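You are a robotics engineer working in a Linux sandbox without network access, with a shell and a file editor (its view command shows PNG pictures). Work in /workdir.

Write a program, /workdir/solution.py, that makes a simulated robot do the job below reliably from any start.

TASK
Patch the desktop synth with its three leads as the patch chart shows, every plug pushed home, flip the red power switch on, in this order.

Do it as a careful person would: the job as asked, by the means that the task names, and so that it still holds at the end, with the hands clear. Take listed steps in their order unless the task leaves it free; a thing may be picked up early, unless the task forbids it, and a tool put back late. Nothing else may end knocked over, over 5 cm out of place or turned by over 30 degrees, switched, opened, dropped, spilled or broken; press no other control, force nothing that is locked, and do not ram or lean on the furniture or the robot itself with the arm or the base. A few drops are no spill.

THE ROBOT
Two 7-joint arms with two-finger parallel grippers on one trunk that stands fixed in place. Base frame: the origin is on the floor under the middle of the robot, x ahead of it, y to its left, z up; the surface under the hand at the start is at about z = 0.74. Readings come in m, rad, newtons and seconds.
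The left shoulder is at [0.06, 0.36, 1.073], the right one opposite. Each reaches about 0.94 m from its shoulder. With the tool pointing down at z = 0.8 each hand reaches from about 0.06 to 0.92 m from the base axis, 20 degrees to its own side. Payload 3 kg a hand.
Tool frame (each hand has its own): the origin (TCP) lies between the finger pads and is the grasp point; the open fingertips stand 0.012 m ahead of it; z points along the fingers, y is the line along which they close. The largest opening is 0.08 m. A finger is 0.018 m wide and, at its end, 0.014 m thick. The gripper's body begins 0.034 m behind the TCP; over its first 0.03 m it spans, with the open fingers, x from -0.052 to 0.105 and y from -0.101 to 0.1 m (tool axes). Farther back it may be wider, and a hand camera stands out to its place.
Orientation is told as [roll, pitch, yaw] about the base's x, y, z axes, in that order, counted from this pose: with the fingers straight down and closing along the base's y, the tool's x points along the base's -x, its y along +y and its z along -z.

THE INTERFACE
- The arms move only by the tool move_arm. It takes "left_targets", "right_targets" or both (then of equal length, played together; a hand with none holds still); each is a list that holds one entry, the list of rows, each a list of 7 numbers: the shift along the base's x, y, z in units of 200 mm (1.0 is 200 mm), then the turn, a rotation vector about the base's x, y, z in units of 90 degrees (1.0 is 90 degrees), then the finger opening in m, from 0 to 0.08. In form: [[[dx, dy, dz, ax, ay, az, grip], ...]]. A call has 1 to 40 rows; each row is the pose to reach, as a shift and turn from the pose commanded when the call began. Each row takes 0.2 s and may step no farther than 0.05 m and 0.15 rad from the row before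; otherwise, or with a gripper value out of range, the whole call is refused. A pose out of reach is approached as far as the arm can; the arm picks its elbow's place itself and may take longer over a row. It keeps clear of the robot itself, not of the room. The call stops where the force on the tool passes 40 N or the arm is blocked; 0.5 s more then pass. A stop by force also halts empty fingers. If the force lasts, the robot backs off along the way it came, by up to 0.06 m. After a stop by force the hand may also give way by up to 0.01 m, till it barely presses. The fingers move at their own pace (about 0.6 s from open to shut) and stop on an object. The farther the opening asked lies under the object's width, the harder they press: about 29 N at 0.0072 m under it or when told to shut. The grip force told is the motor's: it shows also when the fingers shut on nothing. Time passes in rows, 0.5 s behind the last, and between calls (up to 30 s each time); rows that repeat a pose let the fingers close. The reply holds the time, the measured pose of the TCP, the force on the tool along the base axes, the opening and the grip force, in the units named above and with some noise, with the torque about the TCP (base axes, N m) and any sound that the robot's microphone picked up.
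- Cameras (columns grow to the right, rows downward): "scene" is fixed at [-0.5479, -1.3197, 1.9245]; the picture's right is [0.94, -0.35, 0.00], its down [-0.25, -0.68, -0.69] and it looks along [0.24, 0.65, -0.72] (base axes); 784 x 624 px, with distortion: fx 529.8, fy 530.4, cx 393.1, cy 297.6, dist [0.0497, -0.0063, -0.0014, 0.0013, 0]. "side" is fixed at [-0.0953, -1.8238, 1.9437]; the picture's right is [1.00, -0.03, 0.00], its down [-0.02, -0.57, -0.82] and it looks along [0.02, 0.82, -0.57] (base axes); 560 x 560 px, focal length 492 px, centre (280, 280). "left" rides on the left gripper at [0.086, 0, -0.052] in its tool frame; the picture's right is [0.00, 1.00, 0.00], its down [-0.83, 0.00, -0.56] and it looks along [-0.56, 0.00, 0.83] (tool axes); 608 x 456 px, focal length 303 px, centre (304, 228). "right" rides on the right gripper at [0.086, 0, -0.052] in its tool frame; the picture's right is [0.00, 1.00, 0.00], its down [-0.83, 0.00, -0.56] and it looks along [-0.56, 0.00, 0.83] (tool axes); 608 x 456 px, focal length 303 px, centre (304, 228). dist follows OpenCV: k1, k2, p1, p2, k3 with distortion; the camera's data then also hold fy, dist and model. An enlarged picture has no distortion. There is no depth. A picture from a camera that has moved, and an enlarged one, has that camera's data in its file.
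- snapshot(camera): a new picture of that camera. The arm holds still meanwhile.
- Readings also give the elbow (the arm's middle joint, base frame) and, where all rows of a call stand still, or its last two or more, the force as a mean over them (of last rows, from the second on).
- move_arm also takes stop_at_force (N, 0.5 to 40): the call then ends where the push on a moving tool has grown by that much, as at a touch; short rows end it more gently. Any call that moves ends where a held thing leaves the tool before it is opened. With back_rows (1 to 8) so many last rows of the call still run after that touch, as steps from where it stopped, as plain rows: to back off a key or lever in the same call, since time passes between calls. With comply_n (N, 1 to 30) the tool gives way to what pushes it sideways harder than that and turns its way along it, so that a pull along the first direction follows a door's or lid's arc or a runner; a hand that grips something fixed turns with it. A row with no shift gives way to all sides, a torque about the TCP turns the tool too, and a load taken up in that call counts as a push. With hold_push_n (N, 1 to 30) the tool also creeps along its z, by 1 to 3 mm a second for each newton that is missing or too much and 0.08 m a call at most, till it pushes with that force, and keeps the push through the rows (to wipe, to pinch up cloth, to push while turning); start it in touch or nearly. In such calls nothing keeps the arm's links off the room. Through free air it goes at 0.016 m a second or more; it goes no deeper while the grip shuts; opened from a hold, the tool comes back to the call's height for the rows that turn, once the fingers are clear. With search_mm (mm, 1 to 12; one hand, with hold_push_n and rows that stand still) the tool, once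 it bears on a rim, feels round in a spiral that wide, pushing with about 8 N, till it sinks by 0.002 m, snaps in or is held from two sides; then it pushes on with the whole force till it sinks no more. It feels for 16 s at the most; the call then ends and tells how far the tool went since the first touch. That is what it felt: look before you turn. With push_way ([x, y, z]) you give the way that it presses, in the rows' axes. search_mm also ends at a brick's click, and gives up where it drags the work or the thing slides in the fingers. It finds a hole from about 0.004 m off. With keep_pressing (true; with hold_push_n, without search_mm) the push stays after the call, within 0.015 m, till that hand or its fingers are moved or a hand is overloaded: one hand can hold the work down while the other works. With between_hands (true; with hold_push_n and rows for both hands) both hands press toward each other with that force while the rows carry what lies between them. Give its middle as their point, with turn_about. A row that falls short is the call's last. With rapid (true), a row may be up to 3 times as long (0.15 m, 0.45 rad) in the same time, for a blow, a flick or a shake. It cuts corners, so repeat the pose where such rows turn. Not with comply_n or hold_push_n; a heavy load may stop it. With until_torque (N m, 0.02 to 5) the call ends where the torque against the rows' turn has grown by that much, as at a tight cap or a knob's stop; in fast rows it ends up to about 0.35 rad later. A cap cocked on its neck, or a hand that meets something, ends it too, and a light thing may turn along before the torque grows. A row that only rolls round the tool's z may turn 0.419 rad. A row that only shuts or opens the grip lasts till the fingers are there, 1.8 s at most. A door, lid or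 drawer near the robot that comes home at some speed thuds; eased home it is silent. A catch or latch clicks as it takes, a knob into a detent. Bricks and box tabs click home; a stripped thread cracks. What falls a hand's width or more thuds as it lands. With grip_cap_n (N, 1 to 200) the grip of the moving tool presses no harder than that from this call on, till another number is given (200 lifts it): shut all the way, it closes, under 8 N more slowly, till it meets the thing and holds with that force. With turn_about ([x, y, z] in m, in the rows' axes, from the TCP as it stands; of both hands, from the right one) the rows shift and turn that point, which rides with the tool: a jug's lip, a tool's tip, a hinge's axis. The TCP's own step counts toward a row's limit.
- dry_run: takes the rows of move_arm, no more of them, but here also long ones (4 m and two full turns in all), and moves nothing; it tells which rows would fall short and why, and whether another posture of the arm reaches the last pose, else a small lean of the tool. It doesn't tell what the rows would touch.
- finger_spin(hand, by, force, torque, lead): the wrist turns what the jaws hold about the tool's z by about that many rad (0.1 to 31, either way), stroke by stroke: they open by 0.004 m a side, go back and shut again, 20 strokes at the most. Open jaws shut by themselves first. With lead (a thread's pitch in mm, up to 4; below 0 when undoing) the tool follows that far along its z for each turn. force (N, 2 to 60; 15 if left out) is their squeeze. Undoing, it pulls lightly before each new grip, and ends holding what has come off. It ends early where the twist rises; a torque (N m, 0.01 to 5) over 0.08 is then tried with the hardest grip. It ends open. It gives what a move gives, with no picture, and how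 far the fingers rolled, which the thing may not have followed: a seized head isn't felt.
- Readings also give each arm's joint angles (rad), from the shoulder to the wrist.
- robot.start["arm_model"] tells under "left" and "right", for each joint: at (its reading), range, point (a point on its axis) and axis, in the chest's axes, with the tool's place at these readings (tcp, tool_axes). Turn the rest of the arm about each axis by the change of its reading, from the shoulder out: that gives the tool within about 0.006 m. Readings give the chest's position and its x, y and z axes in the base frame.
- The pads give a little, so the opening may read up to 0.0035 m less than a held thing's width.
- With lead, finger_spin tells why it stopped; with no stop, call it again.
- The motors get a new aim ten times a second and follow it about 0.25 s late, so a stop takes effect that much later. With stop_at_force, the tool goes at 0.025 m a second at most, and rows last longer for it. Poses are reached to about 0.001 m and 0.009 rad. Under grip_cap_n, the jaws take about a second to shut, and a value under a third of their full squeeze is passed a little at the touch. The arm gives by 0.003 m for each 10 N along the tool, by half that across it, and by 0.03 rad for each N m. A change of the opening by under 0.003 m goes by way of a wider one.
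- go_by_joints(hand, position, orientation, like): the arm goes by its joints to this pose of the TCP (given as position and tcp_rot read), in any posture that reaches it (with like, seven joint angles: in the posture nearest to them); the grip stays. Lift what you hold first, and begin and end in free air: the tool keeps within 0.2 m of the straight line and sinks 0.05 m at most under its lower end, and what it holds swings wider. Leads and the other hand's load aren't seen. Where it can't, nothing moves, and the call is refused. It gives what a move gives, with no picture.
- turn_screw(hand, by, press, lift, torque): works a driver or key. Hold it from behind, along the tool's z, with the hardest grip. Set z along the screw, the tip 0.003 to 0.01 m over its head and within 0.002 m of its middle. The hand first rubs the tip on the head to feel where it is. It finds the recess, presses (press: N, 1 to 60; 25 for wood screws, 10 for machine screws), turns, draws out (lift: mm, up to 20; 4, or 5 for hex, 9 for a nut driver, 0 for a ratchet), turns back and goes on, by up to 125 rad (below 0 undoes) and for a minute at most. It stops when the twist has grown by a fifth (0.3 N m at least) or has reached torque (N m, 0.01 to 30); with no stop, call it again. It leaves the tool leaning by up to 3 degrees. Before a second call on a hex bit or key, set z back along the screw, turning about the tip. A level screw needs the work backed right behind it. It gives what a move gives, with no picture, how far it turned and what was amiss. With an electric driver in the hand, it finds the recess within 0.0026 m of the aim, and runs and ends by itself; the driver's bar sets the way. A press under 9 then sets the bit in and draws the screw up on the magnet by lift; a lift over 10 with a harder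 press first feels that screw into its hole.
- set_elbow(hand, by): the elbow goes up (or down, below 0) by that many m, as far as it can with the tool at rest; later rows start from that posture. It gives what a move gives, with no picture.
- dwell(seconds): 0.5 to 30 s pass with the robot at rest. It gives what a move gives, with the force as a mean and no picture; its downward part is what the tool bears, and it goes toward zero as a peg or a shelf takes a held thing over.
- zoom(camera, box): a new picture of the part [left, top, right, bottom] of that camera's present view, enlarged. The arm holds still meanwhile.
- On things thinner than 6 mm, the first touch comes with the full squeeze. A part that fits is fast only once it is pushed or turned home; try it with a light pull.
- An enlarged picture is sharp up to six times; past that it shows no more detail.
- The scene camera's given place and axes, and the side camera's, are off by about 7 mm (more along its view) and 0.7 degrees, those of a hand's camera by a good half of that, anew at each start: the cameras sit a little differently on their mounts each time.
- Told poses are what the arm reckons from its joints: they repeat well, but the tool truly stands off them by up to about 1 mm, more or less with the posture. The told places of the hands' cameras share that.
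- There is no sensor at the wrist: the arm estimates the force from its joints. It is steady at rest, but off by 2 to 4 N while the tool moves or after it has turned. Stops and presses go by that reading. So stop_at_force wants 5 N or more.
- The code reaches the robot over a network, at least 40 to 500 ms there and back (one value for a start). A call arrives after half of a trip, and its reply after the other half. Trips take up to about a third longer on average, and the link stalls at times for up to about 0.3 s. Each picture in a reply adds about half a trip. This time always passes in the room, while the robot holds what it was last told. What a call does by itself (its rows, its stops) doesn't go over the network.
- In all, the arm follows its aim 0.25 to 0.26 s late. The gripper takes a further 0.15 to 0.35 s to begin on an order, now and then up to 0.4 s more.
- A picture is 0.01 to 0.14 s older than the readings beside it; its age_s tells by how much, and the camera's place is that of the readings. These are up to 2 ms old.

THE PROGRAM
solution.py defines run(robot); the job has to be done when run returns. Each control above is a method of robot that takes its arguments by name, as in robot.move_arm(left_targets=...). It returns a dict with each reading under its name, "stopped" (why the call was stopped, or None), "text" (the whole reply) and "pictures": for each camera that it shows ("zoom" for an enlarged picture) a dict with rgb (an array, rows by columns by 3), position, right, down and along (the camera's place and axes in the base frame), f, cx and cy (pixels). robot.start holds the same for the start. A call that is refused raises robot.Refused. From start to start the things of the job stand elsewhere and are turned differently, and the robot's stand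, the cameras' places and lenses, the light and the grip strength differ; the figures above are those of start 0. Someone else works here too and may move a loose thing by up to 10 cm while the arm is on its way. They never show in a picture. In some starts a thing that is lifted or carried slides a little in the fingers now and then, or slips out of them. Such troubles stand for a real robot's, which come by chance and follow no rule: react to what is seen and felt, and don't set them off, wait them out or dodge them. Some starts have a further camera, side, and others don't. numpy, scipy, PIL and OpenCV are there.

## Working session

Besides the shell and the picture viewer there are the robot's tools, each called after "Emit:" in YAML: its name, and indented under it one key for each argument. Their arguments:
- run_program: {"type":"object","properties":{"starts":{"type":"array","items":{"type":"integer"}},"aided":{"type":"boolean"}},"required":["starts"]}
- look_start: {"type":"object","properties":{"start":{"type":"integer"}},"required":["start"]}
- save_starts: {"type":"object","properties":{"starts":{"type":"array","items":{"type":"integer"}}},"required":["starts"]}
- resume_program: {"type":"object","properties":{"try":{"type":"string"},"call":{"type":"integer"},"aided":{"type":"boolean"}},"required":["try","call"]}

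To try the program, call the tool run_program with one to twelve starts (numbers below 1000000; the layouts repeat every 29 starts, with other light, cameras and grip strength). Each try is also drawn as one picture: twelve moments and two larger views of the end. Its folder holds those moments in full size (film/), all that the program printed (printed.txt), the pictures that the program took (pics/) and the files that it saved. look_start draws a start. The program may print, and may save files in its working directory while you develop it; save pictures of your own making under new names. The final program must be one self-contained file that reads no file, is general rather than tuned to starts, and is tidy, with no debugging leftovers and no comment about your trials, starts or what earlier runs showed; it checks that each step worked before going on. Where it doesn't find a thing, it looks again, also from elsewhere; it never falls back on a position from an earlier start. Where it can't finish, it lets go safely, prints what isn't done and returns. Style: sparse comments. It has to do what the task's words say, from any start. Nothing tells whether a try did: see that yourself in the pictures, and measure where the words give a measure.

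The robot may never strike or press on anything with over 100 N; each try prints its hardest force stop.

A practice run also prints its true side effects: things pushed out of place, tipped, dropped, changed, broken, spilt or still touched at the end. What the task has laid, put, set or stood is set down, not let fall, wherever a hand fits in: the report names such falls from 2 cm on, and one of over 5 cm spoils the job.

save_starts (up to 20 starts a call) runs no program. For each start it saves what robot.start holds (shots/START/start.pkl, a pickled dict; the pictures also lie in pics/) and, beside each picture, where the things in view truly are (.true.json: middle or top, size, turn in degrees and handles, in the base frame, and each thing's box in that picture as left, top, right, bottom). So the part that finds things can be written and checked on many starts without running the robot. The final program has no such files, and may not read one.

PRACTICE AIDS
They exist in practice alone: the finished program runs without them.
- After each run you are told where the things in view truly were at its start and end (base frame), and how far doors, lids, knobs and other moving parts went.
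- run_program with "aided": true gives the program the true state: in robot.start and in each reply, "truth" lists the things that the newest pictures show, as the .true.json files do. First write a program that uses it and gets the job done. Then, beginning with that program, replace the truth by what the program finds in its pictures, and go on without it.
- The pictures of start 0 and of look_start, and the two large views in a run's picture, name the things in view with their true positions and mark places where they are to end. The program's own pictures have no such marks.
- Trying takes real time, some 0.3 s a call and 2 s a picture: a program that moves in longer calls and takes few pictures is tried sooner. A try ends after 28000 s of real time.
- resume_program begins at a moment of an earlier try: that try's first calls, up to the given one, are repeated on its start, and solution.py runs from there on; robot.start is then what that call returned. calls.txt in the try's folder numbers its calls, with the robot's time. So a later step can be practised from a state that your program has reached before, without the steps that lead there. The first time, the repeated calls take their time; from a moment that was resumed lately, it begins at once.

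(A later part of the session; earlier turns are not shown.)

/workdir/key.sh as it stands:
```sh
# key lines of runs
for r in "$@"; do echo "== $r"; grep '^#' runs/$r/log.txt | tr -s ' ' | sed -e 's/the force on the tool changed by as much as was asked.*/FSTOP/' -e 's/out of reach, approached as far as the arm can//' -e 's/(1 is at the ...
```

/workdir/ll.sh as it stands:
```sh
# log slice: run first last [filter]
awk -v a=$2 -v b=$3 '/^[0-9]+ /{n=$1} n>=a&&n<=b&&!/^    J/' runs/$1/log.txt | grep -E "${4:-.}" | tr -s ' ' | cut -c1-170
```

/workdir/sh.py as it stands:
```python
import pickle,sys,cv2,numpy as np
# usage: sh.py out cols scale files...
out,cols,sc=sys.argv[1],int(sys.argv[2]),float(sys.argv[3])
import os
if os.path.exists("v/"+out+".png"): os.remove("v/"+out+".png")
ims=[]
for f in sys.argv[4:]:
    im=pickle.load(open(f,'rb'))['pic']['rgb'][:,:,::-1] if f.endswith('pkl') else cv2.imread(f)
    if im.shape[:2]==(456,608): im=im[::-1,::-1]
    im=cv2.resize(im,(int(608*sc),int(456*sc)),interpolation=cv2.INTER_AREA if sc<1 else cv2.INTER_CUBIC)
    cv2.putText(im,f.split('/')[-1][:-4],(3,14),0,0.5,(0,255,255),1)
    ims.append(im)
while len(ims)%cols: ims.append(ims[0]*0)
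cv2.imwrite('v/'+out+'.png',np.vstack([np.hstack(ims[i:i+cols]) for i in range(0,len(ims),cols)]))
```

Emit:
run_program:
  starts: [2,3,4,5,9,11,14]
  aided: true

```text
start 2: the program ran to its end; ended at 534 s after 266 calls; force stops 1, the hardest at 40 N; side effects: none; picture: runs/009_start2/film.png
truly, at the start (base frame, m): yellow synth lead middle [0.562, -0.313, 0.743]; yellow synth plug middle [0.668, -0.259, 0.747], turned -73.0 degrees; yellow synth plug middle [0.68, -0.299, 0.747], turned -73.0 degrees; green synth lead middle [0.524, -0.218, 0.743]; green synth plug middle [0.526, -0.099, 0.747], turned -11.0 degrees; green synth plug middle [0.567, -0.107, 0.747], turned -11.0 degrees; purple synth lead middle [0.64, 0.256, 0.743]; purple synth plug middle [0.744, 0.197, 0.747], turned -130.0 degrees; purple synth plug middle [0.717, 0.165, 0.747], turned -130.0 degrees; red power switch middle [0.779, -0.183, 0.856], turned to -14.0 degrees (shut -14.0, open 14.0); desktop synth tune knob middle [0.804, 0.035, 0.86], turned to -20.0 degrees (shut -140.0, open 140.0); thumb nut middle [0.656, -0.537, 0.892], turned -90.0 degrees; desktop synth speed knob middle [0.804, -0.02, 0.86], turned to 40.0 degrees (shut -140.0, open 140.0); desktop synth cutoff knob middle [0.803, -0.127, 0.86], turned to 75.0 degrees (shut -140.0, open 140.0)
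truly, at the end (base frame, m): yellow synth lead middle [0.632, -0.056, 0.776]; yellow synth plug middle [0.73, -0.131, 0.814], turned -91.0 degrees; yellow synth plug middle [0.732, 0.021, 0.774], turned -90.0 degrees; green synth lead middle [0.621, -0.103, 0.771]; green synth plug middle [0.732, -0.038, 0.774], turned -91.0 degrees; green synth plug middle [0.73, -0.166, 0.814], turned -91.0 degrees; purple synth lead middle [0.621, -0.127, 0.772]; purple synth plug middle [0.731, -0.068, 0.814], turned -91.0 degrees; purple synth plug middle [0.729, -0.197, 0.774], turned -91.0 degrees; red power switch middle [0.78, -0.182, 0.856], turned to 14.0 degrees (shut -14.0, open 14.0); desktop synth cutoff knob middle [0.804, -0.127, 0.86], turned to 75.0 degrees (shut -140.0, open 140.0); desktop synth volume knob middle [0.805, -0.075, 0.86], turned to -60.0 degrees (shut -140.0, open 140.0); thumb nut middle [0.656, -0.537, 0.892], turned -90.0 degrees; desktop synth tune knob middle [0.807, 0.035, 0.86], turned to -20.0 degrees (shut -140.0, open 140.0); desktop synth speed knob middle [0.806, -0.02, 0.86], turned to 40.0 degrees (shut -140.0, open 140.0); desktop synth middle [0.799, -0.074, 0.797], turned -91.0 degrees
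truly, parts that move: red power switch turns from -14 (shut) to 14 (open) degrees: -14 at the start, -14 to 14 on the way, 14 at the end; desktop synth tune knob turns from -140 (shut) to 140 (open) degrees: -20 at the start, -20 to -20 on the way, -20 at the end; desktop synth speed knob turns from -140 (shut) to 140 (open) degrees: 40 at the start, 40 to 40 on the way, 40 at the end; desktop synth cutoff knob turns from -140 (shut) to 140 (open) degrees: 75 at the start, 75 to 75 on the way, 75 at the end; desktop synth volume knob turns from -140 (shut) to 140 (open) degrees: -60 at the start, -60 to -60 on the way, -60 at the end

start 3: the program ran to its end; ended at 467 s after 231 calls; force stops 0; side effects: desk synth tipped; desk synth was pushed out of place; picture: runs/009_start3/film.png
truly, at the start (base frame, m): yellow synth lead middle [0.614, -0.259, 0.743]; yellow synth plug middle [0.712, -0.202, 0.747], turned -60.0 degrees; yellow synth plug middle [0.733, -0.238, 0.747], turned -60.0 degrees; green synth lead middle [0.608, -0.085, 0.743]; green synth plug middle [0.533, 0.007, 0.747], turned 29.0 degrees; green synth plug middle [0.569, 0.028, 0.747], turned 29.0 degrees; purple synth lead middle [0.791, 0.228, 0.743]; purple synth plug middle [0.883, 0.304, 0.747], turned -60.0 degrees; purple synth plug middle [0.904, 0.268, 0.747], turned -60.0 degrees; red power switch middle [0.762, -0.07, 0.856], turned to -14.0 degrees (shut -14.0, open 14.0); thumb nut middle [0.656, -0.437, 0.892], turned -90.0 degrees; desktop synth tune knob middle [0.802, 0.146, 0.861], turned to -20.0 degrees (shut -140.0, open 140.0); valve guard middle [0.656, -0.505, 0.859], turned -90.0 degrees; desktop synth speed knob middle [0.798,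 0.091, 0.86], turned to 40.0 degrees (shut -140.0, open 140.0); valve middle [0.656, -0.479, 0.828], turned -90.0 degrees; desktop synth volume knob middle [0.794, 0.036, 0.86], turned to -60.0 degrees (shut -140.0, open 140.0)
truly, at the end (base frame, m): yellow synth lead middle [0.662, 0.268, 0.906]; yellow synth plug middle [0.654, 0.212, 0.774], turned -159.0 degrees; yellow synth plug middle [0.588, 0.236, 0.871], turned 179.0 degrees; green synth lead middle [0.38, 0.368, 0.744]; green synth plug middle [0.475, 0.288, 0.747], turned 66.0 degrees; green synth plug middle [0.47, 0.309, 0.747], turned 48.0 degrees; purple synth lead middle [0.302, 0.253, 0.885]; purple synth plug middle [0.369, 0.249, 0.871], turned 172.0 degrees; purple synth plug middle [0.351, 0.319, 0.762], turned -172.0 degrees; red power switch middle [0.381, 0.166, 0.821], turned to -14.0 degrees (shut -14.0, open 14.0); desktop synth cutoff knob middle [0.437, 0.159, 0.796], turned to 75.0 degrees (shut -140.0, open 140.0); desktop synth volume knob middle [0.488, 0.156, 0.796], turned to -60.0 degrees (shut -140.0, open 140.0); desktop synth middle [0.492, 0.219, 0.802], turned 177.0 degrees; desktop synth speed knob middle [0.543, 0.152, 0.796], turned to 40.0 degrees (shut -140.0, open 140.0); desktop synth tune knob middle [0.598, 0.149, 0.796], turned to -20.0 degrees (shut -140.0, open 140.0); thumb nut middle [0.656, -0.437, 0.892], turned -90.0 degrees
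truly, parts that move: red power switch turns from -14 (shut) to 14 (open) degrees: -14 at the start, -14 to -14 on the way, -14 at the end; desktop synth tune knob turns from -140 (shut) to 140 (open) degrees: -20 at the start, -20 to -20 on the way, -20 at the end; desktop synth speed knob turns from -140 (shut) to 140 (open) degrees: 40 at the start, 40 to 40 on the way, 40 at the end; desktop synth volume knob turns from -140 (shut) to 140 (open) degrees: -60 at the start, -60 to -60 on the way, -60 at the end; desktop synth cutoff knob turns from -140 (shut) to 140 (open) degrees: 75 at the start, 75 to 75 on the way, 75 at the end
Stopped: the synth isn't in sight
Not done: the purple plug in AMP IN, the yellow plug in FILTER IN, the power switch

start 4: the program ran to its end; ended at 549 s after 248 calls; force stops 0; side effects: none; picture: runs/009_start4/film.png
truly, at the start (base frame, m): yellow synth lead middle [0.672, -0.184, 0.743]; yellow synth plug middle [0.789, -0.163, 0.747], turned -90.0 degrees; yellow synth plug middle [0.789, -0.205, 0.747], turned -90.0 degrees; green synth lead middle [0.642, -0.074, 0.743]; green synth plug middle [0.591, 0.033, 0.747], turned 16.0 degrees; green synth plug middle [0.631, 0.044, 0.747], turned 16.0 degrees; purple synth lead middle [0.619, 0.297, 0.743]; purple synth plug middle [0.733, 0.264, 0.747], turned -116.0 degrees; purple synth plug middle [0.714, 0.226, 0.747], turned -116.0 degrees; red power switch middle [0.74, -0.083, 0.856], turned to -14.0 degrees (shut -14.0, open 14.0); desktop synth tune knob middle [0.775, 0.134, 0.86], turned to -20.0 degrees (shut -140.0, open 140.0); thumb nut middle [0.656, -0.437, 0.892], turned -90.0 degrees; desktop synth speed knob middle [0.773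, 0.079, 0.86], turned to 40.0 degrees (shut -140.0, open 140.0); desktop synth volume knob middle [0.77, 0.024, 0.86], turned to -60.0 degrees (shut -140.0, open 140.0); valve guard middle [0.656, -0.505, 0.859], turned -90.0 degrees; desktop synth cutoff knob middle [0.768, -0.028, 0.86], turned to 75.0 degrees (shut -140.0, open 140.0)
truly, at the end (base frame, m): yellow synth lead middle [0.599, 0.046, 0.776]; yellow synth plug middle [0.693, -0.03, 0.814], turned -93.0 degrees; yellow synth plug middle [0.699, 0.122, 0.774], turned -92.0 degrees; green synth lead middle [0.584, 0.004, 0.775]; green synth plug middle [0.698, 0.062, 0.774], turned -92.0 degrees; green synth plug middle [0.692, -0.065, 0.814], turned -93.0 degrees; purple synth lead middle [0.594, -0.023, 0.774]; purple synth plug middle [0.69, -0.096, 0.774], turned -93.0 degrees; purple synth plug middle [0.696, 0.032, 0.814], turned -92.0 degrees; red power switch middle [0.742, -0.083, 0.856], turned to 14.0 degrees (shut -14.0, open 14.0); thumb nut middle [0.656, -0.437, 0.892], turned -90.0 degrees; desktop synth tune knob middle [0.775, 0.134, 0.86], turned to -20.0 degrees (shut -140.0, open 140.0); desktop synth speed knob middle [0.773, 0.079, 0.86], turned to 40.0 degrees (shut -140.0, open 140.0); valve guard middle [0.656, -0.505, 0.859], turned -90.0 degrees; valve middle [0.656, -0.479, 0.828], turned -90.0 degrees; desktop synth cutoff knob middle [0.768, -0.028, 0.86], turned to 75.0 degrees (shut -140.0, open 140.0)
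truly, parts that move: red power switch turns from -14 (shut) to 14 (open) degrees: -14 at the start, -14 to 14 on the way, 14 at the end; desktop synth tune knob turns from -140 (shut) to 140 (open) degrees: -20 at the start, -20 to -20 on the way, -20 at the end; desktop synth speed knob turns from -140 (shut) to 140 (open) degrees: 40 at the start, 40 to 40 on the way, 40 at the end; desktop synth volume knob turns from -140 (shut) to 140 (open) degrees: -60 at the start, -60 to -60 on the way, -60 at the end; desktop synth cutoff knob turns from -140 (shut) to 140 (open) degrees: 75 at the start, 75 to 75 on the way, 75 at the end

start 5: the program ran to its end; ended at 441 s after 218 calls; force stops 0; side effects: none; picture: runs/009_start5/film.png
truly, at the start (base frame, m): yellow synth lead middle [0.603, -0.209, 0.746]; yellow synth plug middle [0.721, -0.228, 0.747], turned -110.0 degrees; yellow synth plug middle [0.706, -0.268, 0.747], turned -109.0 degrees; green synth lead middle [0.534, -0.169, 0.743]; green synth plug middle [0.472, -0.067, 0.747], turned 21.0 degrees; green synth plug middle [0.511, -0.052, 0.747], turned 22.0 degrees; purple synth lead middle [0.517, 0.232, 0.743]; purple synth plug middle [0.636, 0.234, 0.747], turned -100.0 degrees; purple synth plug middle [0.629, 0.192, 0.747], turned -100.0 degrees; red power switch middle [0.743, -0.123, 0.856], turned to -14.0 degrees (shut -14.0, open 14.0); thumb nut middle [0.606, -0.487, 0.892], turned -90.0 degrees; desktop synth cutoff knob middle [0.775, -0.071, 0.86], turned to 75.0 degrees (shut -140.0, open 140.0); valve guard middle [0.606, -0.555, 0.859], turned -90.0 degrees; desktop synth tune knob middle [0.799, 0.089, 0.86], turned to -20.0 degrees (shut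 -140.0, open 140.0); scrap tray middle [0.62, -0.375, 0.754], turned -88.0 degrees; desktop synth volume knob middle [0.783, -0.02, 0.86], turned to -60.0 degrees (shut -140.0, open 140.0)
truly, at the end (base frame, m): yellow synth lead middle [0.615, 0.019, 0.775]; yellow synth plug middle [0.701, -0.066, 0.814], turned -99.0 degrees; yellow synth plug middle [0.723, 0.085, 0.774], turned -98.0 degrees; green synth lead middle [0.596, -0.02, 0.775]; green synth plug middle [0.715, 0.026, 0.774], turned -98.0 degrees; green synth plug middle [0.695, -0.1, 0.814], turned -99.0 degrees; purple synth lead middle [0.603, -0.049, 0.773]; purple synth plug middle [0.691, -0.131, 0.774], turned -99.0 degrees; purple synth plug middle [0.711, -0.004, 0.814], turned -98.0 degrees; red power switch middle [0.744, -0.123, 0.856], turned to 14.0 degrees (shut -14.0, open 14.0); thumb nut middle [0.606, -0.487, 0.892], turned -90.0 degrees; desktop synth cutoff knob middle [0.775, -0.071, 0.86], turned to 75.0 degrees (shut -140.0, open 140.0); desktop synth tune knob middle [0.8, 0.089, 0.86], turned to -20.0 degrees (shut -140.0, open 140.0); scrap tray middle [0.62, -0.375, 0.754], turned -88.0 degrees; desktop synth speed knob middle [0.791, 0.035, 0.86], turned to 40.0 degrees (shut -140.0, open 140.0); valve guard middle [0.606, -0.555, 0.859], turned -90.0 degrees
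truly, parts that move: red power switch turns from -14 (shut) to 14 (open) degrees: -14 at the start, -14 to 14 on the way, 14 at the end; desktop synth cutoff knob turns from -140 (shut) to 140 (open) degrees: 75 at the start, 75 to 75 on the way, 75 at the end; desktop synth tune knob turns from -140 (shut) to 140 (open) degrees: -20 at the start, -20 to -20 on the way, -20 at the end; desktop synth volume knob turns from -140 (shut) to 140 (open) degrees: -60 at the start, -60 to -60 on the way, -60 at the end; desktop synth speed knob turns from -140 (shut) to 140 (open) degrees: 40 at the start, 40 to 40 on the way, 40 at the end

start 9: the program ran to its end; ended at 630 s after 297 calls; force stops 0; side effects: none; picture: runs/009_start9/film.png
truly, at the start (base frame, m): yellow synth lead middle [0.654, -0.315, 0.743]; yellow synth plug middle [0.742, -0.272, 0.747], turned -49.0 degrees; yellow synth plug middle [0.77, -0.303, 0.747], turned -49.0 degrees; green synth lead middle [0.66, -0.159, 0.743]; green synth plug middle [0.588, -0.064, 0.747], turned 27.0 degrees; green synth plug middle [0.625, -0.045, 0.747], turned 27.0 degrees; purple synth lead middle [0.617, 0.219, 0.743]; purple synth plug middle [0.73, 0.255, 0.747], turned -83.0 degrees; purple synth plug middle [0.735, 0.213, 0.747], turned -83.0 degrees; red power switch middle [0.724, -0.122, 0.857], turned to -14.0 degrees (shut -14.0, open 14.0); thumb nut middle [0.606, -0.487, 0.892], turned -90.0 degrees; desktop synth tune knob middle [0.784, 0.089, 0.86], turned to -20.0 degrees (shut -140.0, open 140.0); desktop synth speed knob middle [0.775, 0.035, 0.86], turned to 40.0 degrees (shut -140.0, open 140.0); desktop synth cutoff knob middle [0.758, -0.071, 0.86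], turned to 75.0 degrees (shut -140.0, open 140.0); desktop synth volume knob middle [0.766, -0.02, 0.86], turned to -60.0 degrees (shut -140.0, open 140.0)
truly, at the end (base frame, m): yellow synth lead middle [0.594, 0.113, 0.796]; yellow synth plug middle [0.637, -0.004, 0.814], turned -120.0 degrees; yellow synth plug middle [0.71, 0.13, 0.774], turned -119.0 degrees; green synth lead middle [0.62, 0.097, 0.793]; green synth plug middle [0.619, -0.035, 0.814], turned 59.0 degrees; green synth plug middle [0.682, 0.077, 0.774], turned 60.0 degrees; purple synth lead middle [0.553, 0.047, 0.774]; purple synth plug middle [0.604, -0.062, 0.774], turned -120.0 degrees; purple synth plug middle [0.667, 0.05, 0.814], turned -119.0 degrees; red power switch middle [0.656, -0.073, 0.856], turned to 13.9 degrees (shut -14.0, open 14.0); thumb nut middle [0.606, -0.487, 0.892], turned -90.0 degrees; desktop synth cutoff knob middle [0.704, -0.035, 0.86], turned to 75.0 degrees (shut -140.0, open 140.0); desktop synth speed knob middle [0.757, 0.058, 0.86], turned to 40.0 degrees (shut -140.0, open 140.0); desktop synth volume knob middle [0.73, 0.01, 0.86], turned to -60.0 degrees (shut -140.0, open 140.0); desktop synth tune knob middle [0.783, 0.106, 0.86], turned to -20.0 degrees (shut -140.0, open 140.0); scrap tray middle [0.621, -0.382, 0.754], turned -92.0 degrees
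truly, parts that move: red power switch turns from -14 (shut) to 14 (open) degrees: -14 at the start, -14 to 13.9 on the way, 13.9 at the end; desktop synth tune knob turns from -140 (shut) to 140 (open) degrees: -20 at the start, -20 to -20 on the way, -20 at the end; desktop synth speed knob turns from -140 (shut) to 140 (open) degrees: 40 at the start, 40 to 40 on the way, 40 at the end; desktop synth cutoff knob turns from -140 (shut) to 140 (open) degrees: 75 at the start, 75 to 75 on the way, 75 at the end; desktop synth volume knob turns from -140 (shut) to 140 (open) degrees: -60 at the start, -60 to -60 on the way, -60 at the end; preamp gain knob turns from -140 (shut) to 140 (open) degrees: -140 at the start, -140 to -140 on the way, -140 at the end

start 11: the program ran to its end; ended at 438 s after 219 calls; force stops 0; side effects: none; picture: runs/009_start11/film.png
truly, at the start (base frame, m): yellow synth lead middle [0.567, -0.228, 0.743]; yellow synth plug middle [0.686, -0.227, 0.747], turned -99.0 degrees; yellow synth plug middle [0.679, -0.268, 0.747], turned -99.0 degrees; green synth lead middle [0.477, -0.017, 0.743]; green synth plug middle [0.526, 0.092, 0.747], turned -35.0 degrees; green synth plug middle [0.56, 0.068, 0.747], turned -35.0 degrees; purple synth lead middle [0.52, 0.211, 0.743]; purple synth plug middle [0.633, 0.25, 0.747], turned -81.0 degrees; purple synth plug middle [0.639, 0.209, 0.747], turned -81.0 degrees; red power switch middle [0.696, -0.123, 0.856], turned to -14.0 degrees (shut -14.0, open 14.0); thumb nut middle [0.606, -0.487, 0.892], turned -90.0 degrees; desktop synth cutoff knob middle [0.725, -0.069, 0.86], turned to 75.0 degrees (shut -140.0, open 140.0); desktop synth tune knob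 middle [0.738, 0.092, 0.86], turned to -20.0 degrees (shut -140.0, open 140.0); valve guard middle [0.606, -0.555, 0.859], turned -90.0 degrees; scrap tray middle [0.62, -0.375, 0.754], turned -88.0 degrees; valve middle [0.606, -0.529, 0.828], turned -90.0 degrees
truly, at the end (base frame, m): yellow synth lead middle [0.56, 0.009, 0.776]; yellow synth plug middle [0.65, -0.069, 0.814], turned -95.0 degrees; yellow synth plug middle [0.663, 0.083, 0.774], turned -94.0 degrees; green synth lead middle [0.543, -0.031, 0.774]; green synth plug middle [0.658, 0.023, 0.774], turned -94.0 degrees; green synth plug middle [0.648, -0.104, 0.814], turned -95.0 degrees; purple synth lead middle [0.552, -0.059, 0.773]; purple synth plug middle [0.645, -0.135, 0.774], turned -95.0 degrees; purple synth plug middle [0.656, -0.007, 0.814], turned -94.0 degrees; red power switch middle [0.697, -0.123, 0.856], turned to 14.0 degrees (shut -14.0, open 14.0); thumb nut middle [0.606, -0.487, 0.892], turned -90.0 degrees; desktop synth cutoff knob middle [0.725, -0.069, 0.86], turned to 75.0 degrees (shut -140.0, open 140.0); desktop synth tune knob middle [0.738, 0.092, 0.86], turned to -20.0 degrees (shut -140.0, open 140.0); desktop synth speed knob middle [0.734, 0.037, 0.86], turned to 40.0 degrees (shut -140.0, open 140.0); desktop synth volume knob middle [0.729, -0.018, 0.86], turned to -60.0 degrees (shut -140.0, open 140.0); scrap tray middle [0.62, -0.375, 0.754], turned -88.0 degrees
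truly, parts that move: red power switch turns from -14 (shut) to 14 (open) degrees: -14 at the start, -14 to 14 on the way, 14 at the end; desktop synth cutoff knob turns from -140 (shut) to 140 (open) degrees: 75 at the start, 75 to 75 on the way, 75 at the end; desktop synth tune knob turns from -140 (shut) to 140 (open) degrees: -20 at the start, -20 to -20 on the way, -20 at the end; desktop synth speed knob turns from -140 (shut) to 140 (open) degrees: 40 at the start, 40 to 40 on the way, 40 at the end; desktop synth volume knob turns from -140 (shut) to 140 (open) degrees: -60 at the start, -60 to -60 on the way, -60 at the end

start 14: the program ran to its end; ended at 486 s after 217 calls; force stops 0; side effects: none; picture: runs/009_start14/film.png
truly, at the start (base frame, m): yellow synth lead middle [0.556, -0.191, 0.743]; yellow synth plug middle [0.674, -0.206, 0.747], turned -108.0 degrees; yellow synth plug middle [0.661, -0.246, 0.747], turned -108.0 degrees; green synth lead middle [0.615, -0.138, 0.747]; green synth plug middle [0.584, -0.029, 0.747], turned 15.0 degrees; green synth plug middle [0.624, -0.019, 0.747], turned 15.0 degrees; purple synth lead middle [0.505, 0.145, 0.743]; purple synth plug middle [0.621, 0.174, 0.747], turned -86.0 degrees; purple synth plug middle [0.624, 0.132, 0.747], turned -86.0 degrees; red power switch middle [0.753, -0.112, 0.856], turned to -14.0 degrees (shut -14.0, open 14.0); desktop synth tune knob middle [0.793, 0.104, 0.86], turned to -20.0 degrees (shut -140.0, open 140.0); thumb nut middle [0.606, -0.487, 0.892], turned -90.0 degrees; desktop synth speed knob middle [0.789, 0.049, 0.86], turned to 40.0 degrees (shut -140.0, open 140.0); desktop synth volume knob middle [0.785, -0.006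, 0.86], turned to -60.0 degrees (shut -140.0, open 140.0); desktop synth cutoff knob middle [0.782, -0.058, 0.86], turned to 75.0 degrees (shut -140.0, open 140.0); valve guard middle [0.606, -0.555, 0.859], turned -90.0 degrees
truly, at the end (base frame, m): yellow synth lead middle [0.614, 0.02, 0.778]; yellow synth plug middle [0.707, -0.058, 0.814], turned -94.0 degrees; yellow synth plug middle [0.718, 0.094, 0.774], turned -93.0 degrees; green synth lead middle [0.602, -0.014, 0.77]; green synth plug middle [0.714, 0.034, 0.774], turned -94.0 degrees; green synth plug middle [0.704, -0.093, 0.814], turned -94.0 degrees; purple synth lead middle [0.609, -0.048, 0.774]; purple synth plug middle [0.703, -0.124, 0.774], turned -94.0 degrees; purple synth plug middle [0.712, 0.004, 0.814], turned -94.0 degrees; red power switch middle [0.754, -0.112, 0.856], turned to 14.0 degrees (shut -14.0, open 14.0); thumb nut middle [0.606, -0.487, 0.892], turned -90.0 degrees; desktop synth tune knob middle [0.793, 0.104, 0.86], turned to -20.0 degrees (shut -140.0, open 140.0); desktop synth cutoff knob middle [0.782, -0.058, 0.86], turned to 75.0 degrees (shut -140.0, open 140.0); scrap tray middle [0.62, -0.375, 0.754], turned -88.0 degrees; desktop synth speed knob middle [0.789, 0.049, 0.86], turned to 40.0 degrees (shut -140.0, open 140.0); valve guard middle [0.606, -0.555, 0.859], turned -90.0 degrees
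truly, parts that move: red power switch turns from -14 (shut) to 14 (open) degrees: -14 at the start, -14 to 14 on the way, 14 at the end; desktop synth tune knob turns from -140 (shut) to 140 (open) degrees: -20 at the start, -20 to -20 on the way, -20 at the end; desktop synth speed knob turns from -140 (shut) to 140 (open) degrees: 40 at the start, 40 to 40 on the way, 40 at the end; desktop synth volume knob turns from -140 (shut) to 140 (open) degrees: -60 at the start, -60 to -60 on the way, -60 at the end; desktop synth cutoff knob turns from -140 (shut) to 140 (open) degrees: 75 at the start, 75 to 75 on the way, 75 at the end
```

```bash
cd /workdir; sed -i "s/enter .\* True|landing/enter .* True|landing|heard: snap..$|best_grasp -> G.* skew0 lean30 op28 c0.[0-2]|fit_held.* 1\\\\.[1-9][0-9]*$/" key.sh; sh key.sh 009_start3 | head -50; grep -B2 'T desktop' runs/009_start3/log.txt | grep -v '    J' | grep 'T desktop' | head -20
```

```text
== 009_start3
24 t39 inspect green -> green ['P[-152, -31, 7]123/0', 'P[-187, -54, 7]123/0'] cable20
55 t103 inspect yellow -> yellow ['P[22, -284, 6]35/0', 'P[-3, -250, 6]36/0'] cable21
55 t103 best_grasp -> None
55 t103 best_grasp -> G(right P[-3, -250, 6]36/0 skew0 lean0 op28 c0.2)
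55 t103 open_place OSC OUT -> [-110, -218, 12]36
74 t146 inspect yellow -> yellow ['P[-58, -294, 6]18/0', 'P[-100, -211, 6]39/0'] cable18
74 t146 best_grasp -> None
74 t146 best_grasp -> G(right P[-100, -211, 6]39/0 skew0 lean0 op28 c0.5)
74 t146 open_place OSC OUT -> [-152, -148, 12]39
91 t183 inspect yellow -> yellow ['P[-141, -140, 6]47/0', 'P[-94, -282, 6]-1/0'] cable21
119 t247 inspect purple -> purple ['P[118, 269, 7]35/0', 'P[142, 235, 7]35/0'] cable17
119 t247 best_grasp -> None
119 t247 best_grasp -> G(left R[73, 238, 2]29/0 skew205 lean0 op30 c2.5)
119 t247 open_place FILTER OUT -> [-131, 264, 12]-126
137 t293 inspect purple -> purple ['P[-85, 316, 7]55/0', 'P[105, 216, 7]21/0'] cable21
167 t361 inspect green -> green ['P[-45, -19, 7]-14/0'] cable24
193 t410 inspect purple -> purple ['P[-125, -66, 7]125/-0'] cable20
193 t410 best_grasp -> None
193 t410 best_grasp -> G(left P[-125, -66, 7]125/-0 skew180 lean30 op28 c0.4)
193 t410 resting_place purple -> [-220, -34, 16]-55
200 put_down<fetch !! ["stopped in row 25 (left hand): FSTOP
207 clear_hands<survey !! ['heard: pop, pop, thud']
209 SETBACK the synth isn't in sight locate_synth<survey
212 SETBACK the synth isn't in sight locate_synth<survey
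215 SETBACK the synth isn't in sight locate_synth<survey
218 SETBACK the synth isn't in sight locate_synth<survey
221 SETBACK the synth isn't in sight locate_synth<survey
224 SETBACK the synth isn't in sight locate_synth<survey
227 SETBACK the synth isn't in sight locate_synth<survey
230 SETBACK the synth isn't in sight locate_synth<survey
    T desktop [([0.788, 0.036, 0.797], -4.0, -90)]
    T desktop [([0.789, 0.036, 0.797], -4.0, -90)]
    T desktop [([0.792, 0.037, 0.797], -6.0, -90)]
    T desktop [([0.792, 0.037, 0.797], -5.0, -90)]
    T desktop [([0.792, 0.037, 0.797], -6.0, -90)]
    T desktop [([0.792, 0.037, 0.797], -5.0, -90)]
    T desktop [([0.787, 0.036, 0.797], -3.0, -90)]
    T desktop [([0.746, 0.032, 0.809], -8.0, -75)]
    T desktop [([0.492, 0.219, 0.802], -93.0, 0)]
```

View /workdir/runs/009_start3/film.png

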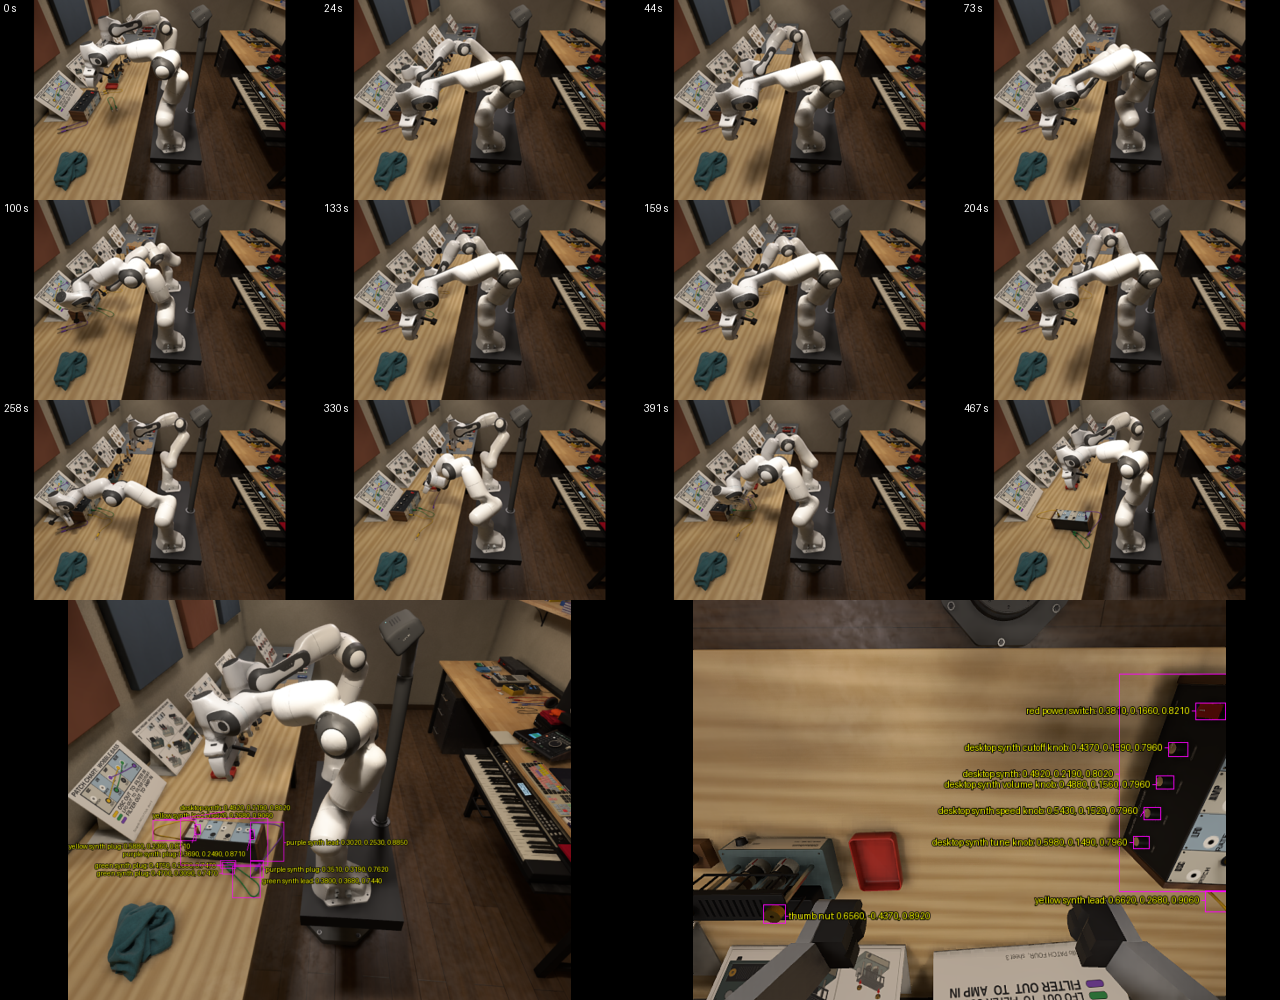

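```bash
cd /workdir && sh ll.sh 009_start3 141 150 | grep -vE 'T (yellow|green)' | cut -c1-130;echo; sh ll.sh 009_start3 195 207 | grep -vE 'T (yellow|green)' | cut -c1-130; python sh.py a 3 0.7 runs/009_start3/p{119,137,167,193}.pkl runs/009_start3/p19[6-8].pkl runs/009_start3/p14[7-9].pkl
```

```text
141 t306 straddle<pick l [651.8 350.2 772. ] [ -0.2 -30.2 52.5] F [-0.2, 0.6, 0.5] w27.5
142 t309 straddle<pick l [651.9 350.3 755.3] [ -0.2 -30.2 52.5] F [0.2, -0.8, 0.1] w27.5
143 t310 pick<patch l [651.9 350.2 755.4] [ -0.2 -30.2 52.5] F [0.3, -0.9, 0.1] w12.7
144 t314 patch l [613.2 353. 813.1] [ 0. -10.1 52.3] F [-1.0, -0.7, -2.0] w12.7
 T purple [([0.624, 0.367, 0.798], 51.0, -20), ([0.823, 0.256, 0.747], 10.0, 0)]
145 t318 patch l [ 603. 353.4 1119.7] [ 0. -10.2 -2.9] F [2.0, 0.4, -3.9] w12.7
 T purple [([0.62, 0.353, 1.104], -4.0, -20), ([0.502, 0.319, 0.815], -94.0, -86)]
146 t324 patch l [ 575.1 -136.9 1119.5] [ 0.1 -10.3 -3.3] F [0.7, 0.1, -3.1] w12.7
 T purple [([0.592, -0.138, 1.104], -4.0, -20), ([0.517, -0.168, 0.813], -88.0, -84)]
147 t330 patch l [617.9 -78.9 890.1] [ 0.2 -29.9 -3.3] F [0.1, -0.9, -3.5] w12.7
 T purple [([0.64, -0.08, 0.882], -3.0, 0), ([0.559, 0.01, 0.747], 102.0, 0)]
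148 snapshot left confirm_synth<insert
149 t332 go_by_joints<prepare r [ 420.1 -549.8 1099.9] [ 0.1 -0.1 0. ] F [2.5, -2.8, 2.9] w79.9
 T purple [([0.64, -0.08, 0.881], -3.0, 0), ([0.559, 0.01, 0.747], 102.0, 0)]
150 t333 go_by_joints<prepare r [ 420.1 -550.2 1100.4] [0.1 0. 0.1] F [2.2, -1.2, 3.2] w79.9
 T purple [([0.64, -0.08, 0.882], -3.0, 0), ([0.559, 0.01, 0.747], 102.0, 0)]

195 t419 straddle<pick l [602.7 -30.3 831.2] [ -0.2 -29.9 -58. ] F [1.9, 0.0, 1.1] w28.4
196 zoom left straddle<pick
197 t424 straddle<pick l [601.7 -29.7 771.7] [ -0.2 -29.9 -58. ] F [-1.4, -0.2, -0.4] w28.4
198 t426 straddle<pick l [601.8 -30.1 755.6] [ -0.2 -29.9 -58.1] F [-0.4, -1.4, -0.1] w28.4
199 t428 pick<fetch l [601.8 -30.1 755.7] [ -0.2 -29.9 -58.6] F [-0.2, -1.1, -0.6] w12.4
 T purple [([0.711, -0.084, 0.774], -3.0, 0), ([0.592, -0.012, 0.747], 121.0, 0)]
200 t434 put_down<fetch l [531.3 -23.4 790.2] [ 0. -30.2 -58.1] F [3.3, 2.1, -0.7] w12.4
# 200 put_down<fetch !! ["stopped in row 25 (left hand): the force on the tool changed by as much as was asked; the commanded pose
 T purple [([0.711, -0.084, 0.774], -3.0, 0), ([0.521, -0.006, 0.781], 122.0, 0)]
201 t435 put_down<fetch l [532.2 -24.8 774. ] [ 0.1 -30.3 -58.1] F [5.7, -1.0, 2.9] w12.4
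 T purple [([0.711, -0.084, 0.774], -3.0, 0), ([0.522, -0.008, 0.765], 122.0, -1)]
202 t438 put_down<fetch l [534. -24.4 759.3] [ -0.2 -30.3 -58.1] F [8.5, -1.4, 0.7] w12.4
 T purple [([0.711, -0.084, 0.774], -3.0, 0), ([0.524, -0.007, 0.75], 122.0, -1)]
203 t440 let_go<put_down l [536.7 -23.9 760.5] [ -0.2 -30.3 -58.1] F [-0.9, -0.5, -1.5] w28.6
 T purple [([0.711, -0.084, 0.774], -3.0, 0), ([0.544, -0.022, 0.747], 137.0, 0)]
204 t441 let_go<put_down l [530.4 -25.1 770.9] [ -0.2 -30.3 -58.1] F [-0.5, 0.6, -1.7] w28.6
 T purple [([0.711, -0.084, 0.774], -3.0, 0), ([0.557, -0.028, 0.747], 139.0, 0)]
205 t443 let_go<put_down l [530.3 -25.1 770.9] [ -0.2 -30.3 -58.6] F [-0.7, 0.5, -1.2] w50.5
 T purple [([0.711, -0.084, 0.774], -3.0, 0), ([0.561, -0.027, 0.747], 137.0, 0)]
206 t445 clear_hands<survey l [532.1 -22.6 953.2] [ -1. -29.8 -57.9] F [9.0, 2.9, -16.2] w51.6
 T purple [([0.656, -0.081, 0.805], -9.0, -15), ([0.598, 0.006, 0.747], 91.0, 0)]
 T desktop [([0.746, 0.032, 0.809], -8.0, -75)]
207 t448 clear_hands<survey l [ 513.8 218.1 1120.2] [-0.2 9.9 -0.1] F [-2.7, -0.5, -0.8] w79.7
207 t448 clear_hands<survey r [ 514.4 -220.1 1119.7] [-0.2 10.2 -0.4] F [4.3, -2.3, -0.1] w79.4
# 207 clear_hands<survey !! ['heard: pop, pop, thud']
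 T purple [([0.369, 0.249, 0.871], -98.0, -89), ([0.351, 0.318, 0.761], -84.0, -31)]
 T desktop [([0.492, 0.219, 0.802], -93.0, 0)]
```

View /workdir/v/a.png

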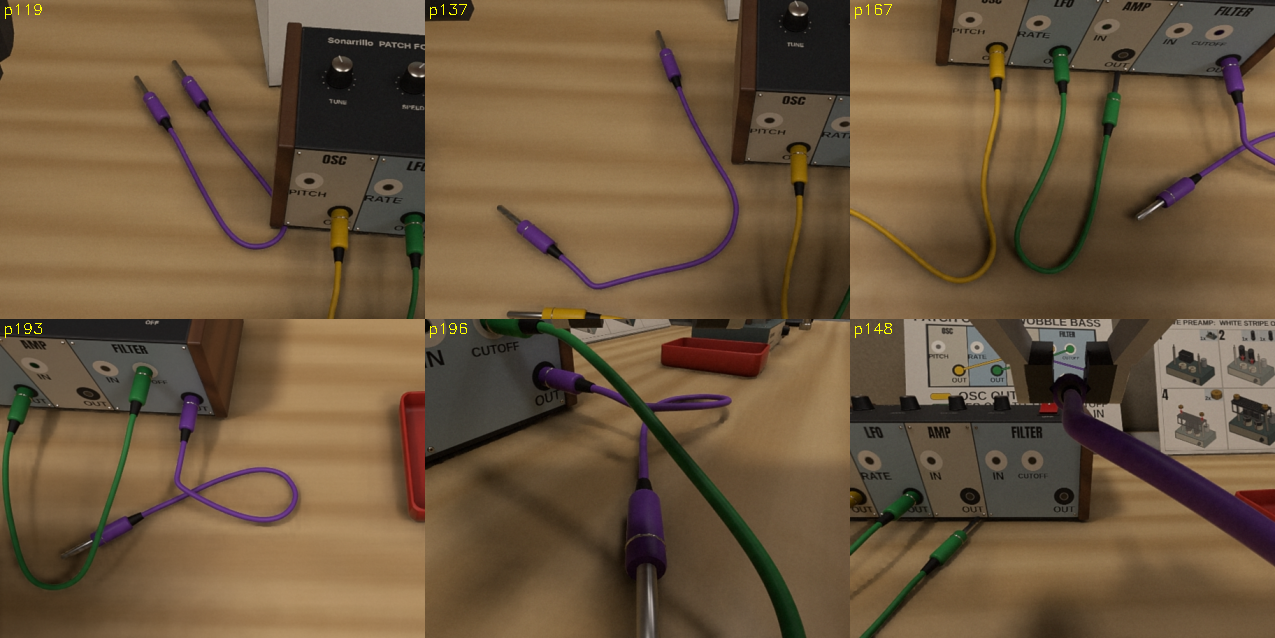

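```bash
cd /workdir && sh key.sh 009_start9 009_start2 009_start4 009_start5 009_start11 009_start14 | sed 's/inspect [a-z]* -> //' | cut -c1-110; grep -n -m1 'landing' runs/009_start9/log.txt;  sh ll.sh 009_start9 48 56 | grep -vE 'T (yellow|purple)' | cut -c1-130
```

```text
== 009_start9
24 t37 green ['P[-97, -81, 8]127/-0', 'P[-63, -56, 8]127/-0'] cable19
24 t37 best_grasp -> None
24 t37 best_grasp -> G(left P[-97, -81, 8]127/-0 skew180 lean30 op28 c0.4)
24 t37 open_place LFO OUT -> [-169, -103, 18]-53
41 t73 green ['P[-148, -110, 9]147/-0', 'P[-63, -56, 8]127/-0'] cable20
41 t73 best_grasp -> G(right P[-148, -110, 9]147/-0 skew0 lean30 op28 c0.3)
55 SETBACK the synth has moved confirm_synth<insert
55 t119 resting_place green -> [-120, -94, 18]0
58 put_down !! ["stopped in row 6 (right hand): FSTOP
66 t142 green ['P[-67, -272, 8]-58/0', 'P[-152, -107, 7]-137/0'] cable20
99 t221 yellow ['P[219, -246, 9]72/0', 'P[259, -260, 9]72/0'] cable20
99 t221 best_grasp -> G(right P[259, -260, 9]72/0 skew30 lean30 op42 c1.5)
133 t307 purple ['P[-61, 206, 8]37/0', 'P[-36, 173, 8]37/0'] cable19
133 t307 best_grasp -> G(left P[-61, 206, 8]37/0 skew-20 lean30 op36 c1.1)
162 t371 green ['P[-207, 76, 8]-81/0'] cable20
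167 straddle<pick !! ["stopped in row 11 (left hand): FSTOP
170 SETBACK the hand met something straddle<pick
175 t397 green ['P[-205, 75, 8]-78/-0'] cable18
175 t397 best_grasp -> G(left P[-205, 75, 8]-78/-0 skew0 lean18 op28 c0.3)
202 t448 purple ['P[-165, -299, 7]-78/-0'] cable21
230 t501 yellow ['P[-137, 84, 7]-88/0'] cable21
250 push<insert !! ["stopped in row 9 (left hand): FSTOP
251 push<insert !! ["stopped in row 5 (left hand): FSTOP
252 push<insert !! ["stopped in row 4 (left hand): FSTOP
284 out  -0.0015 0.0006 -0.0006 0.0004 -0.0008 0.0101 -0.0003 0.0007 inf 0.0002 -0.0008 0.0099 -0.0012 0.0006 
293 switch_on !! ['heard: click', "stopped in row 20 (right hand): FSTOP
== 009_start2
24 t37 green ['P[-213, -34, 7]79/0', 'P[-172, -42, 7]79/0'] cable20
55 t101 yellow ['P[-77, -187, 7]18/1', 'P[-64, -228, 7]18/0'] cable19
84 t166 purple ['P[-34, 242, 6]-39/0', 'P[-7, 275, 6]-39/0'] cable20
84 t166 best_grasp -> None
84 t166 best_grasp -> G(left P[-7, 275, 6]-39/0 skew0 lean0 op28 c0.1)
84 t166 open_place FILTER OUT -> [-95, 240, 13]-19
93 put_down<fetch !! ["stopped in row 9 (left hand): FSTOP
101 t201 purple ['P[-88, 234, 6]-42/-1', 'P[-78, 266, 6]-9/0'] cable18
101 t201 best_grasp -> None
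101 t201 best_grasp -> G(left R[-122, 274, 2]175/-0 skew180 lean0 op20 c0.6)
101 t201 open_place FILTER OUT -> [-238, 341, 11]-5
106 straddle<pick !! ["stopped in row 10 (left hand): FSTOP
109 SETBACK the hand met something straddle<pick
114 t227 purple ['P[-85, 233, 7]-36/-0', 'P[-78, 265, 7]-11/0'] cable20
114 t227 best_grasp -> None
114 t227 best_grasp -> G(left R[-112, 273, 2]169/-0 skew180 lean0 op20 c0.6)
114 t227 open_place FILTER OUT -> [-225, 338, 12]-11
119 straddle<pick !! ["stopped in row 10 (left hand): FSTOP
122 SETBACK the hand met something straddle<pick
127 t250 purple ['P[-84, 231, 6]-35/-0', 'P[-79, 265, 6]-10/0'] cable20
127 t250 best_grasp -> None
127 t250 best_grasp -> G(left R[-127, 261, 2]139/0 skew180 lean0 op20 c0.6)
127 t250 open_place FILTER OUT -> [-244, 328, 11]-41
132 straddle<pick !! ["stopped in row 10 (left hand): FSTOP
135 SETBACK the hand met something straddle<pick
140 t273 purple ['P[-83, 232, 6]-38/-0', 'P[-74, 270, 6]-7/0'] cable18
140 t273 best_grasp -> G(right P[-74, 270, 6]-7/0 skew0 lean30 op20 c0.5)
169 t341 green ['P[-45, -12, 7]-3/0'] cable23
195 t392 purple ['P[-170, -228, 6]-111/0'] cable21
195 t392 best_grasp -> G(left P[-170, -228, 6]-111/0 skew0 lean30 op28 c0.6)
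224 t447 yellow ['P[-225, 253, 6]102/0'] cable22
253 out  -0.0020 -0.0009 -0.0016 0.0001 -0.0002 0.0001
262 switch_on !! ['heard: click', 'stopped in row 20 (right hand): the force on the tool passed its limit at 4
== 009_start4
24 t39 green ['P[-111, -7, 6]108/1', 'P[-71, 6, 6]109/0'] cable21
24 t39 best_grasp -> None
24 t39 best_grasp -> G(left P[-111, -7, 6]108/1 skew180 lean30 op28 c0.4)
24 t39 open_place LFO OUT -> [-168, -20, 16]-72
42 t80 green ['P[-171, -12, 6]109/1', 'P[-76, 9, 6]87/1'] cable22
62 push<insert !! ["stopped in row 9 (right hand): FSTOP
71 t143 yellow ['P[87, -228, 6]2/1', 'P[86, -186, 6]1/0'] cable21
71 t143 best_grasp -> None
71 t143 best_grasp -> G(right R[-40, -239, 2]3/0 skew0 lean0 op20 c0.9)
71 t143 open_place OSC OUT -> [-252, -250, 11]3
91 t191 yellow ['P[-123, -241, 6]2/0', 'P[-121, -210, 6]1/0'] cable21
91 t191 best_grasp -> G(right P[-123, -241, 6]2/0 skew30 lean30 op42 c1.7)
122 t266 purple ['P[-6, 203, 6]-25/0', 'P[11, 241, 6]-25/0'] cable20
152 t341 green ['P[-68, -60, 6]-35/1'] cable23
178 t393 purple ['P[-145, -271, 6]-69/0'] cable22
206 t452 yellow ['P[-245, 249, 7]112/0'] cable23
235 out  -0.0019 0.0001 -0.0016 -0.0001 -0.0004 0.0002
244 switch_on !! ['heard: click', "stopped in row 21 (right hand): FSTOP
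== 009_start5
24 t38 green ['P[-232, -101, 7]120/1', 'P[-195, -80, 7]120/0'] cable21
56 t104 yellow ['P[18, -256, 7]-11/0', 'P[26, -214, 7]-12/0'] cable22
56 t104 best_grasp -> G(right P[18, -256, 7]-11/0 skew20 lean30 op36 c1.0)
84 t172 purple ['P[-126, 229, 6]-1/0', 'P[-126, 188, 6]-6/0'] cable20
106 push<insert !! ['heard: snap', "stopped in row 12 (left hand): FSTOP
114 t237 green ['P[-52, -52, 7]-30/1'] cable22
114 t237 best_grasp -> G(right P[-52, -52, 7]-30/1 skew10 lean30 op32 c0.5)
142 t290 purple ['P[-176, -286, 7]-82/0'] cable22
168 t339 yellow ['P[-226, 185, 7]106/0'] cable23
205 out  -0.0020 -0.0001 -0.0014 0.0008 0.0046 -0.0001 -0.0021 -0.0009 -0.0006 0.0006 -0.0003 -0.0002
214 switch_on !! ['heard: click', "stopped in row 19 (right hand): FSTOP
== 009_start11
24 t36 green ['P[-148, 84, 7]60/-0', 'P[-112, 63, 7]60/-0'] cable19
54 t95 yellow ['P[30, -256, 7]-5/1', 'P[34, -214, 7]-5/0'] cable20
54 t95 best_grasp -> G(right P[30, -256, 7]-5/1 skew20 lean30 op36 c1.0)
84 t166 purple ['P[-58, 257, 7]10/0', 'P[-50, 216, 7]10/0'] cable20
114 t234 green ['P[-44, -18, 7]-18/0'] cable21
141 t285 purple ['P[-122, -265, 6]-59/-0'] cable20
168 t335 yellow ['P[-213, 216, 6]98/0'] cable21
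206 out  -0.0013 -0.0006 -0.0002 0.0032 -0.0003 0.0002 -0.0017 -0.0014 0.0001 -0.0002 -0.0005 0.0003
215 switch_on !! ['heard: click', "stopped in row 21 (right hand): FSTOP
== 009_start14
24 t43 green ['P[-130, -46, 7]109/0', 'P[-91, -33, 7]109/0'] cable22
24 t43 best_grasp -> G(right P[-130, -46, 7]109/0 skew-10 lean30 op32 c0.5)
55 t113 yellow ['P[-50, -247, 7]-13/0', 'P[-40, -206, 7]-14/0'] cable21
83 t182 purple ['P[-119, 166, 6]8/0', 'P[-113, 125, 7]8/0'] cable21
91 patch !! ['heard: thud']
113 t257 green ['P[-128, -81, 7]-55/0'] cable22
139 t312 purple ['P[-209, -285, 7]-96/0'] cable20
167 t371 yellow ['P[-268, 226, 7]119/-0'] cable22
187 push<insert !! ['heard: snap', "stopped in row 12 (right hand): FSTOP
204 out  -0.0016 -0.0016 -0.0012 0.0005 0.0037 -0.0000 -0.0007 -0.0015 -0.0005 0.0002 -0.0003 -0.0002
213 switch_on !! ['heard: click', "stopped in row 21 (right hand): FSTOP
100:# 41 t73 landing LFO OUT -> -0.0550
48 t94 patch r [534.8 -97.6 813. ] [ 0.2 -10.2 137.8] F [0.7, -0.4, -0.6] w12.9
 T green s [([0.522, -0.086, 0.798], 137.0, -19), ([0.628, -0.043, 0.747], 117.0, 0)]
49 t103 patch r [ 540.3 -99.3 1009.9] [ -0.2 -10.3 42.9] F [-2.9, -2.0, -6.4] w12.5
 T green s [([0.549, -0.091, 1.011], 25.0, 72), ([0.658, -0.02, 0.751], -120.0, 11)]
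 T desktop [([0.742, -0.006, 0.797], -19.0, -90)]
50 t108 patch r [ 542.4 -99.8 1117.9] [ 0. -10.1 -9.5] F [-4.9, -2.4, -1.5] w12.5
 T green s [([0.553, -0.102, 1.119], -28.0, 83), ([0.573, -0.167, 0.772], -122.0, -55)]
 T desktop [([0.722, 0.014, 0.797], -30.0, -90)]
51 t110 patch r [ 552.4 -40.5 1118. ] [ 0. -10.1 -9.5] F [-3.1, -1.7, -0.9] w12.5
 T green s [([0.564, -0.042, 1.118], -27.0, 78), ([0.577, -0.104, 0.771], -123.0, -54)]
52 t116 patch r [606.9 43.6 888.5] [ 0.2 -30. -9.4] F [-4.5, -2.4, -1.8] w12.5
 T green s [([0.618, 0.042, 0.893], -27.0, 82), ([0.588, -0.156, 0.756], -96.0, -22)]
53 snapshot right confirm_synth<insert
54 t119 confirm_synth<insert l [ 656.7 343. 1098.8] [ -0.1 -22.8 -66.6] F [1.0, 1.1, 0.6] w79.9
 T green s [([0.618, 0.042, 0.893], -28.0, 82), ([0.588, -0.156, 0.757], -92.0, -24)]
55 snapshot left confirm_synth<insert
 T green s [([0.617, 0.042, 0.893], -28.0, 82), ([0.589, -0.156, 0.757], -91.0, -24)]
# 55 SETBACK the synth has moved confirm_synth<insert
# 55 t119 resting_place green -> [-120, -94, 18]0
56 t125 put_down r [517.4 26.9 888.3] [ -0.2 -30.2 -29.7] F [-1.4, -0.5, -0.2] w12.5
 T green s [([0.527, 0.022, 0.893], -48.0, 82), ([0.513, -0.17, 0.752], -156.0, -15)]
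```

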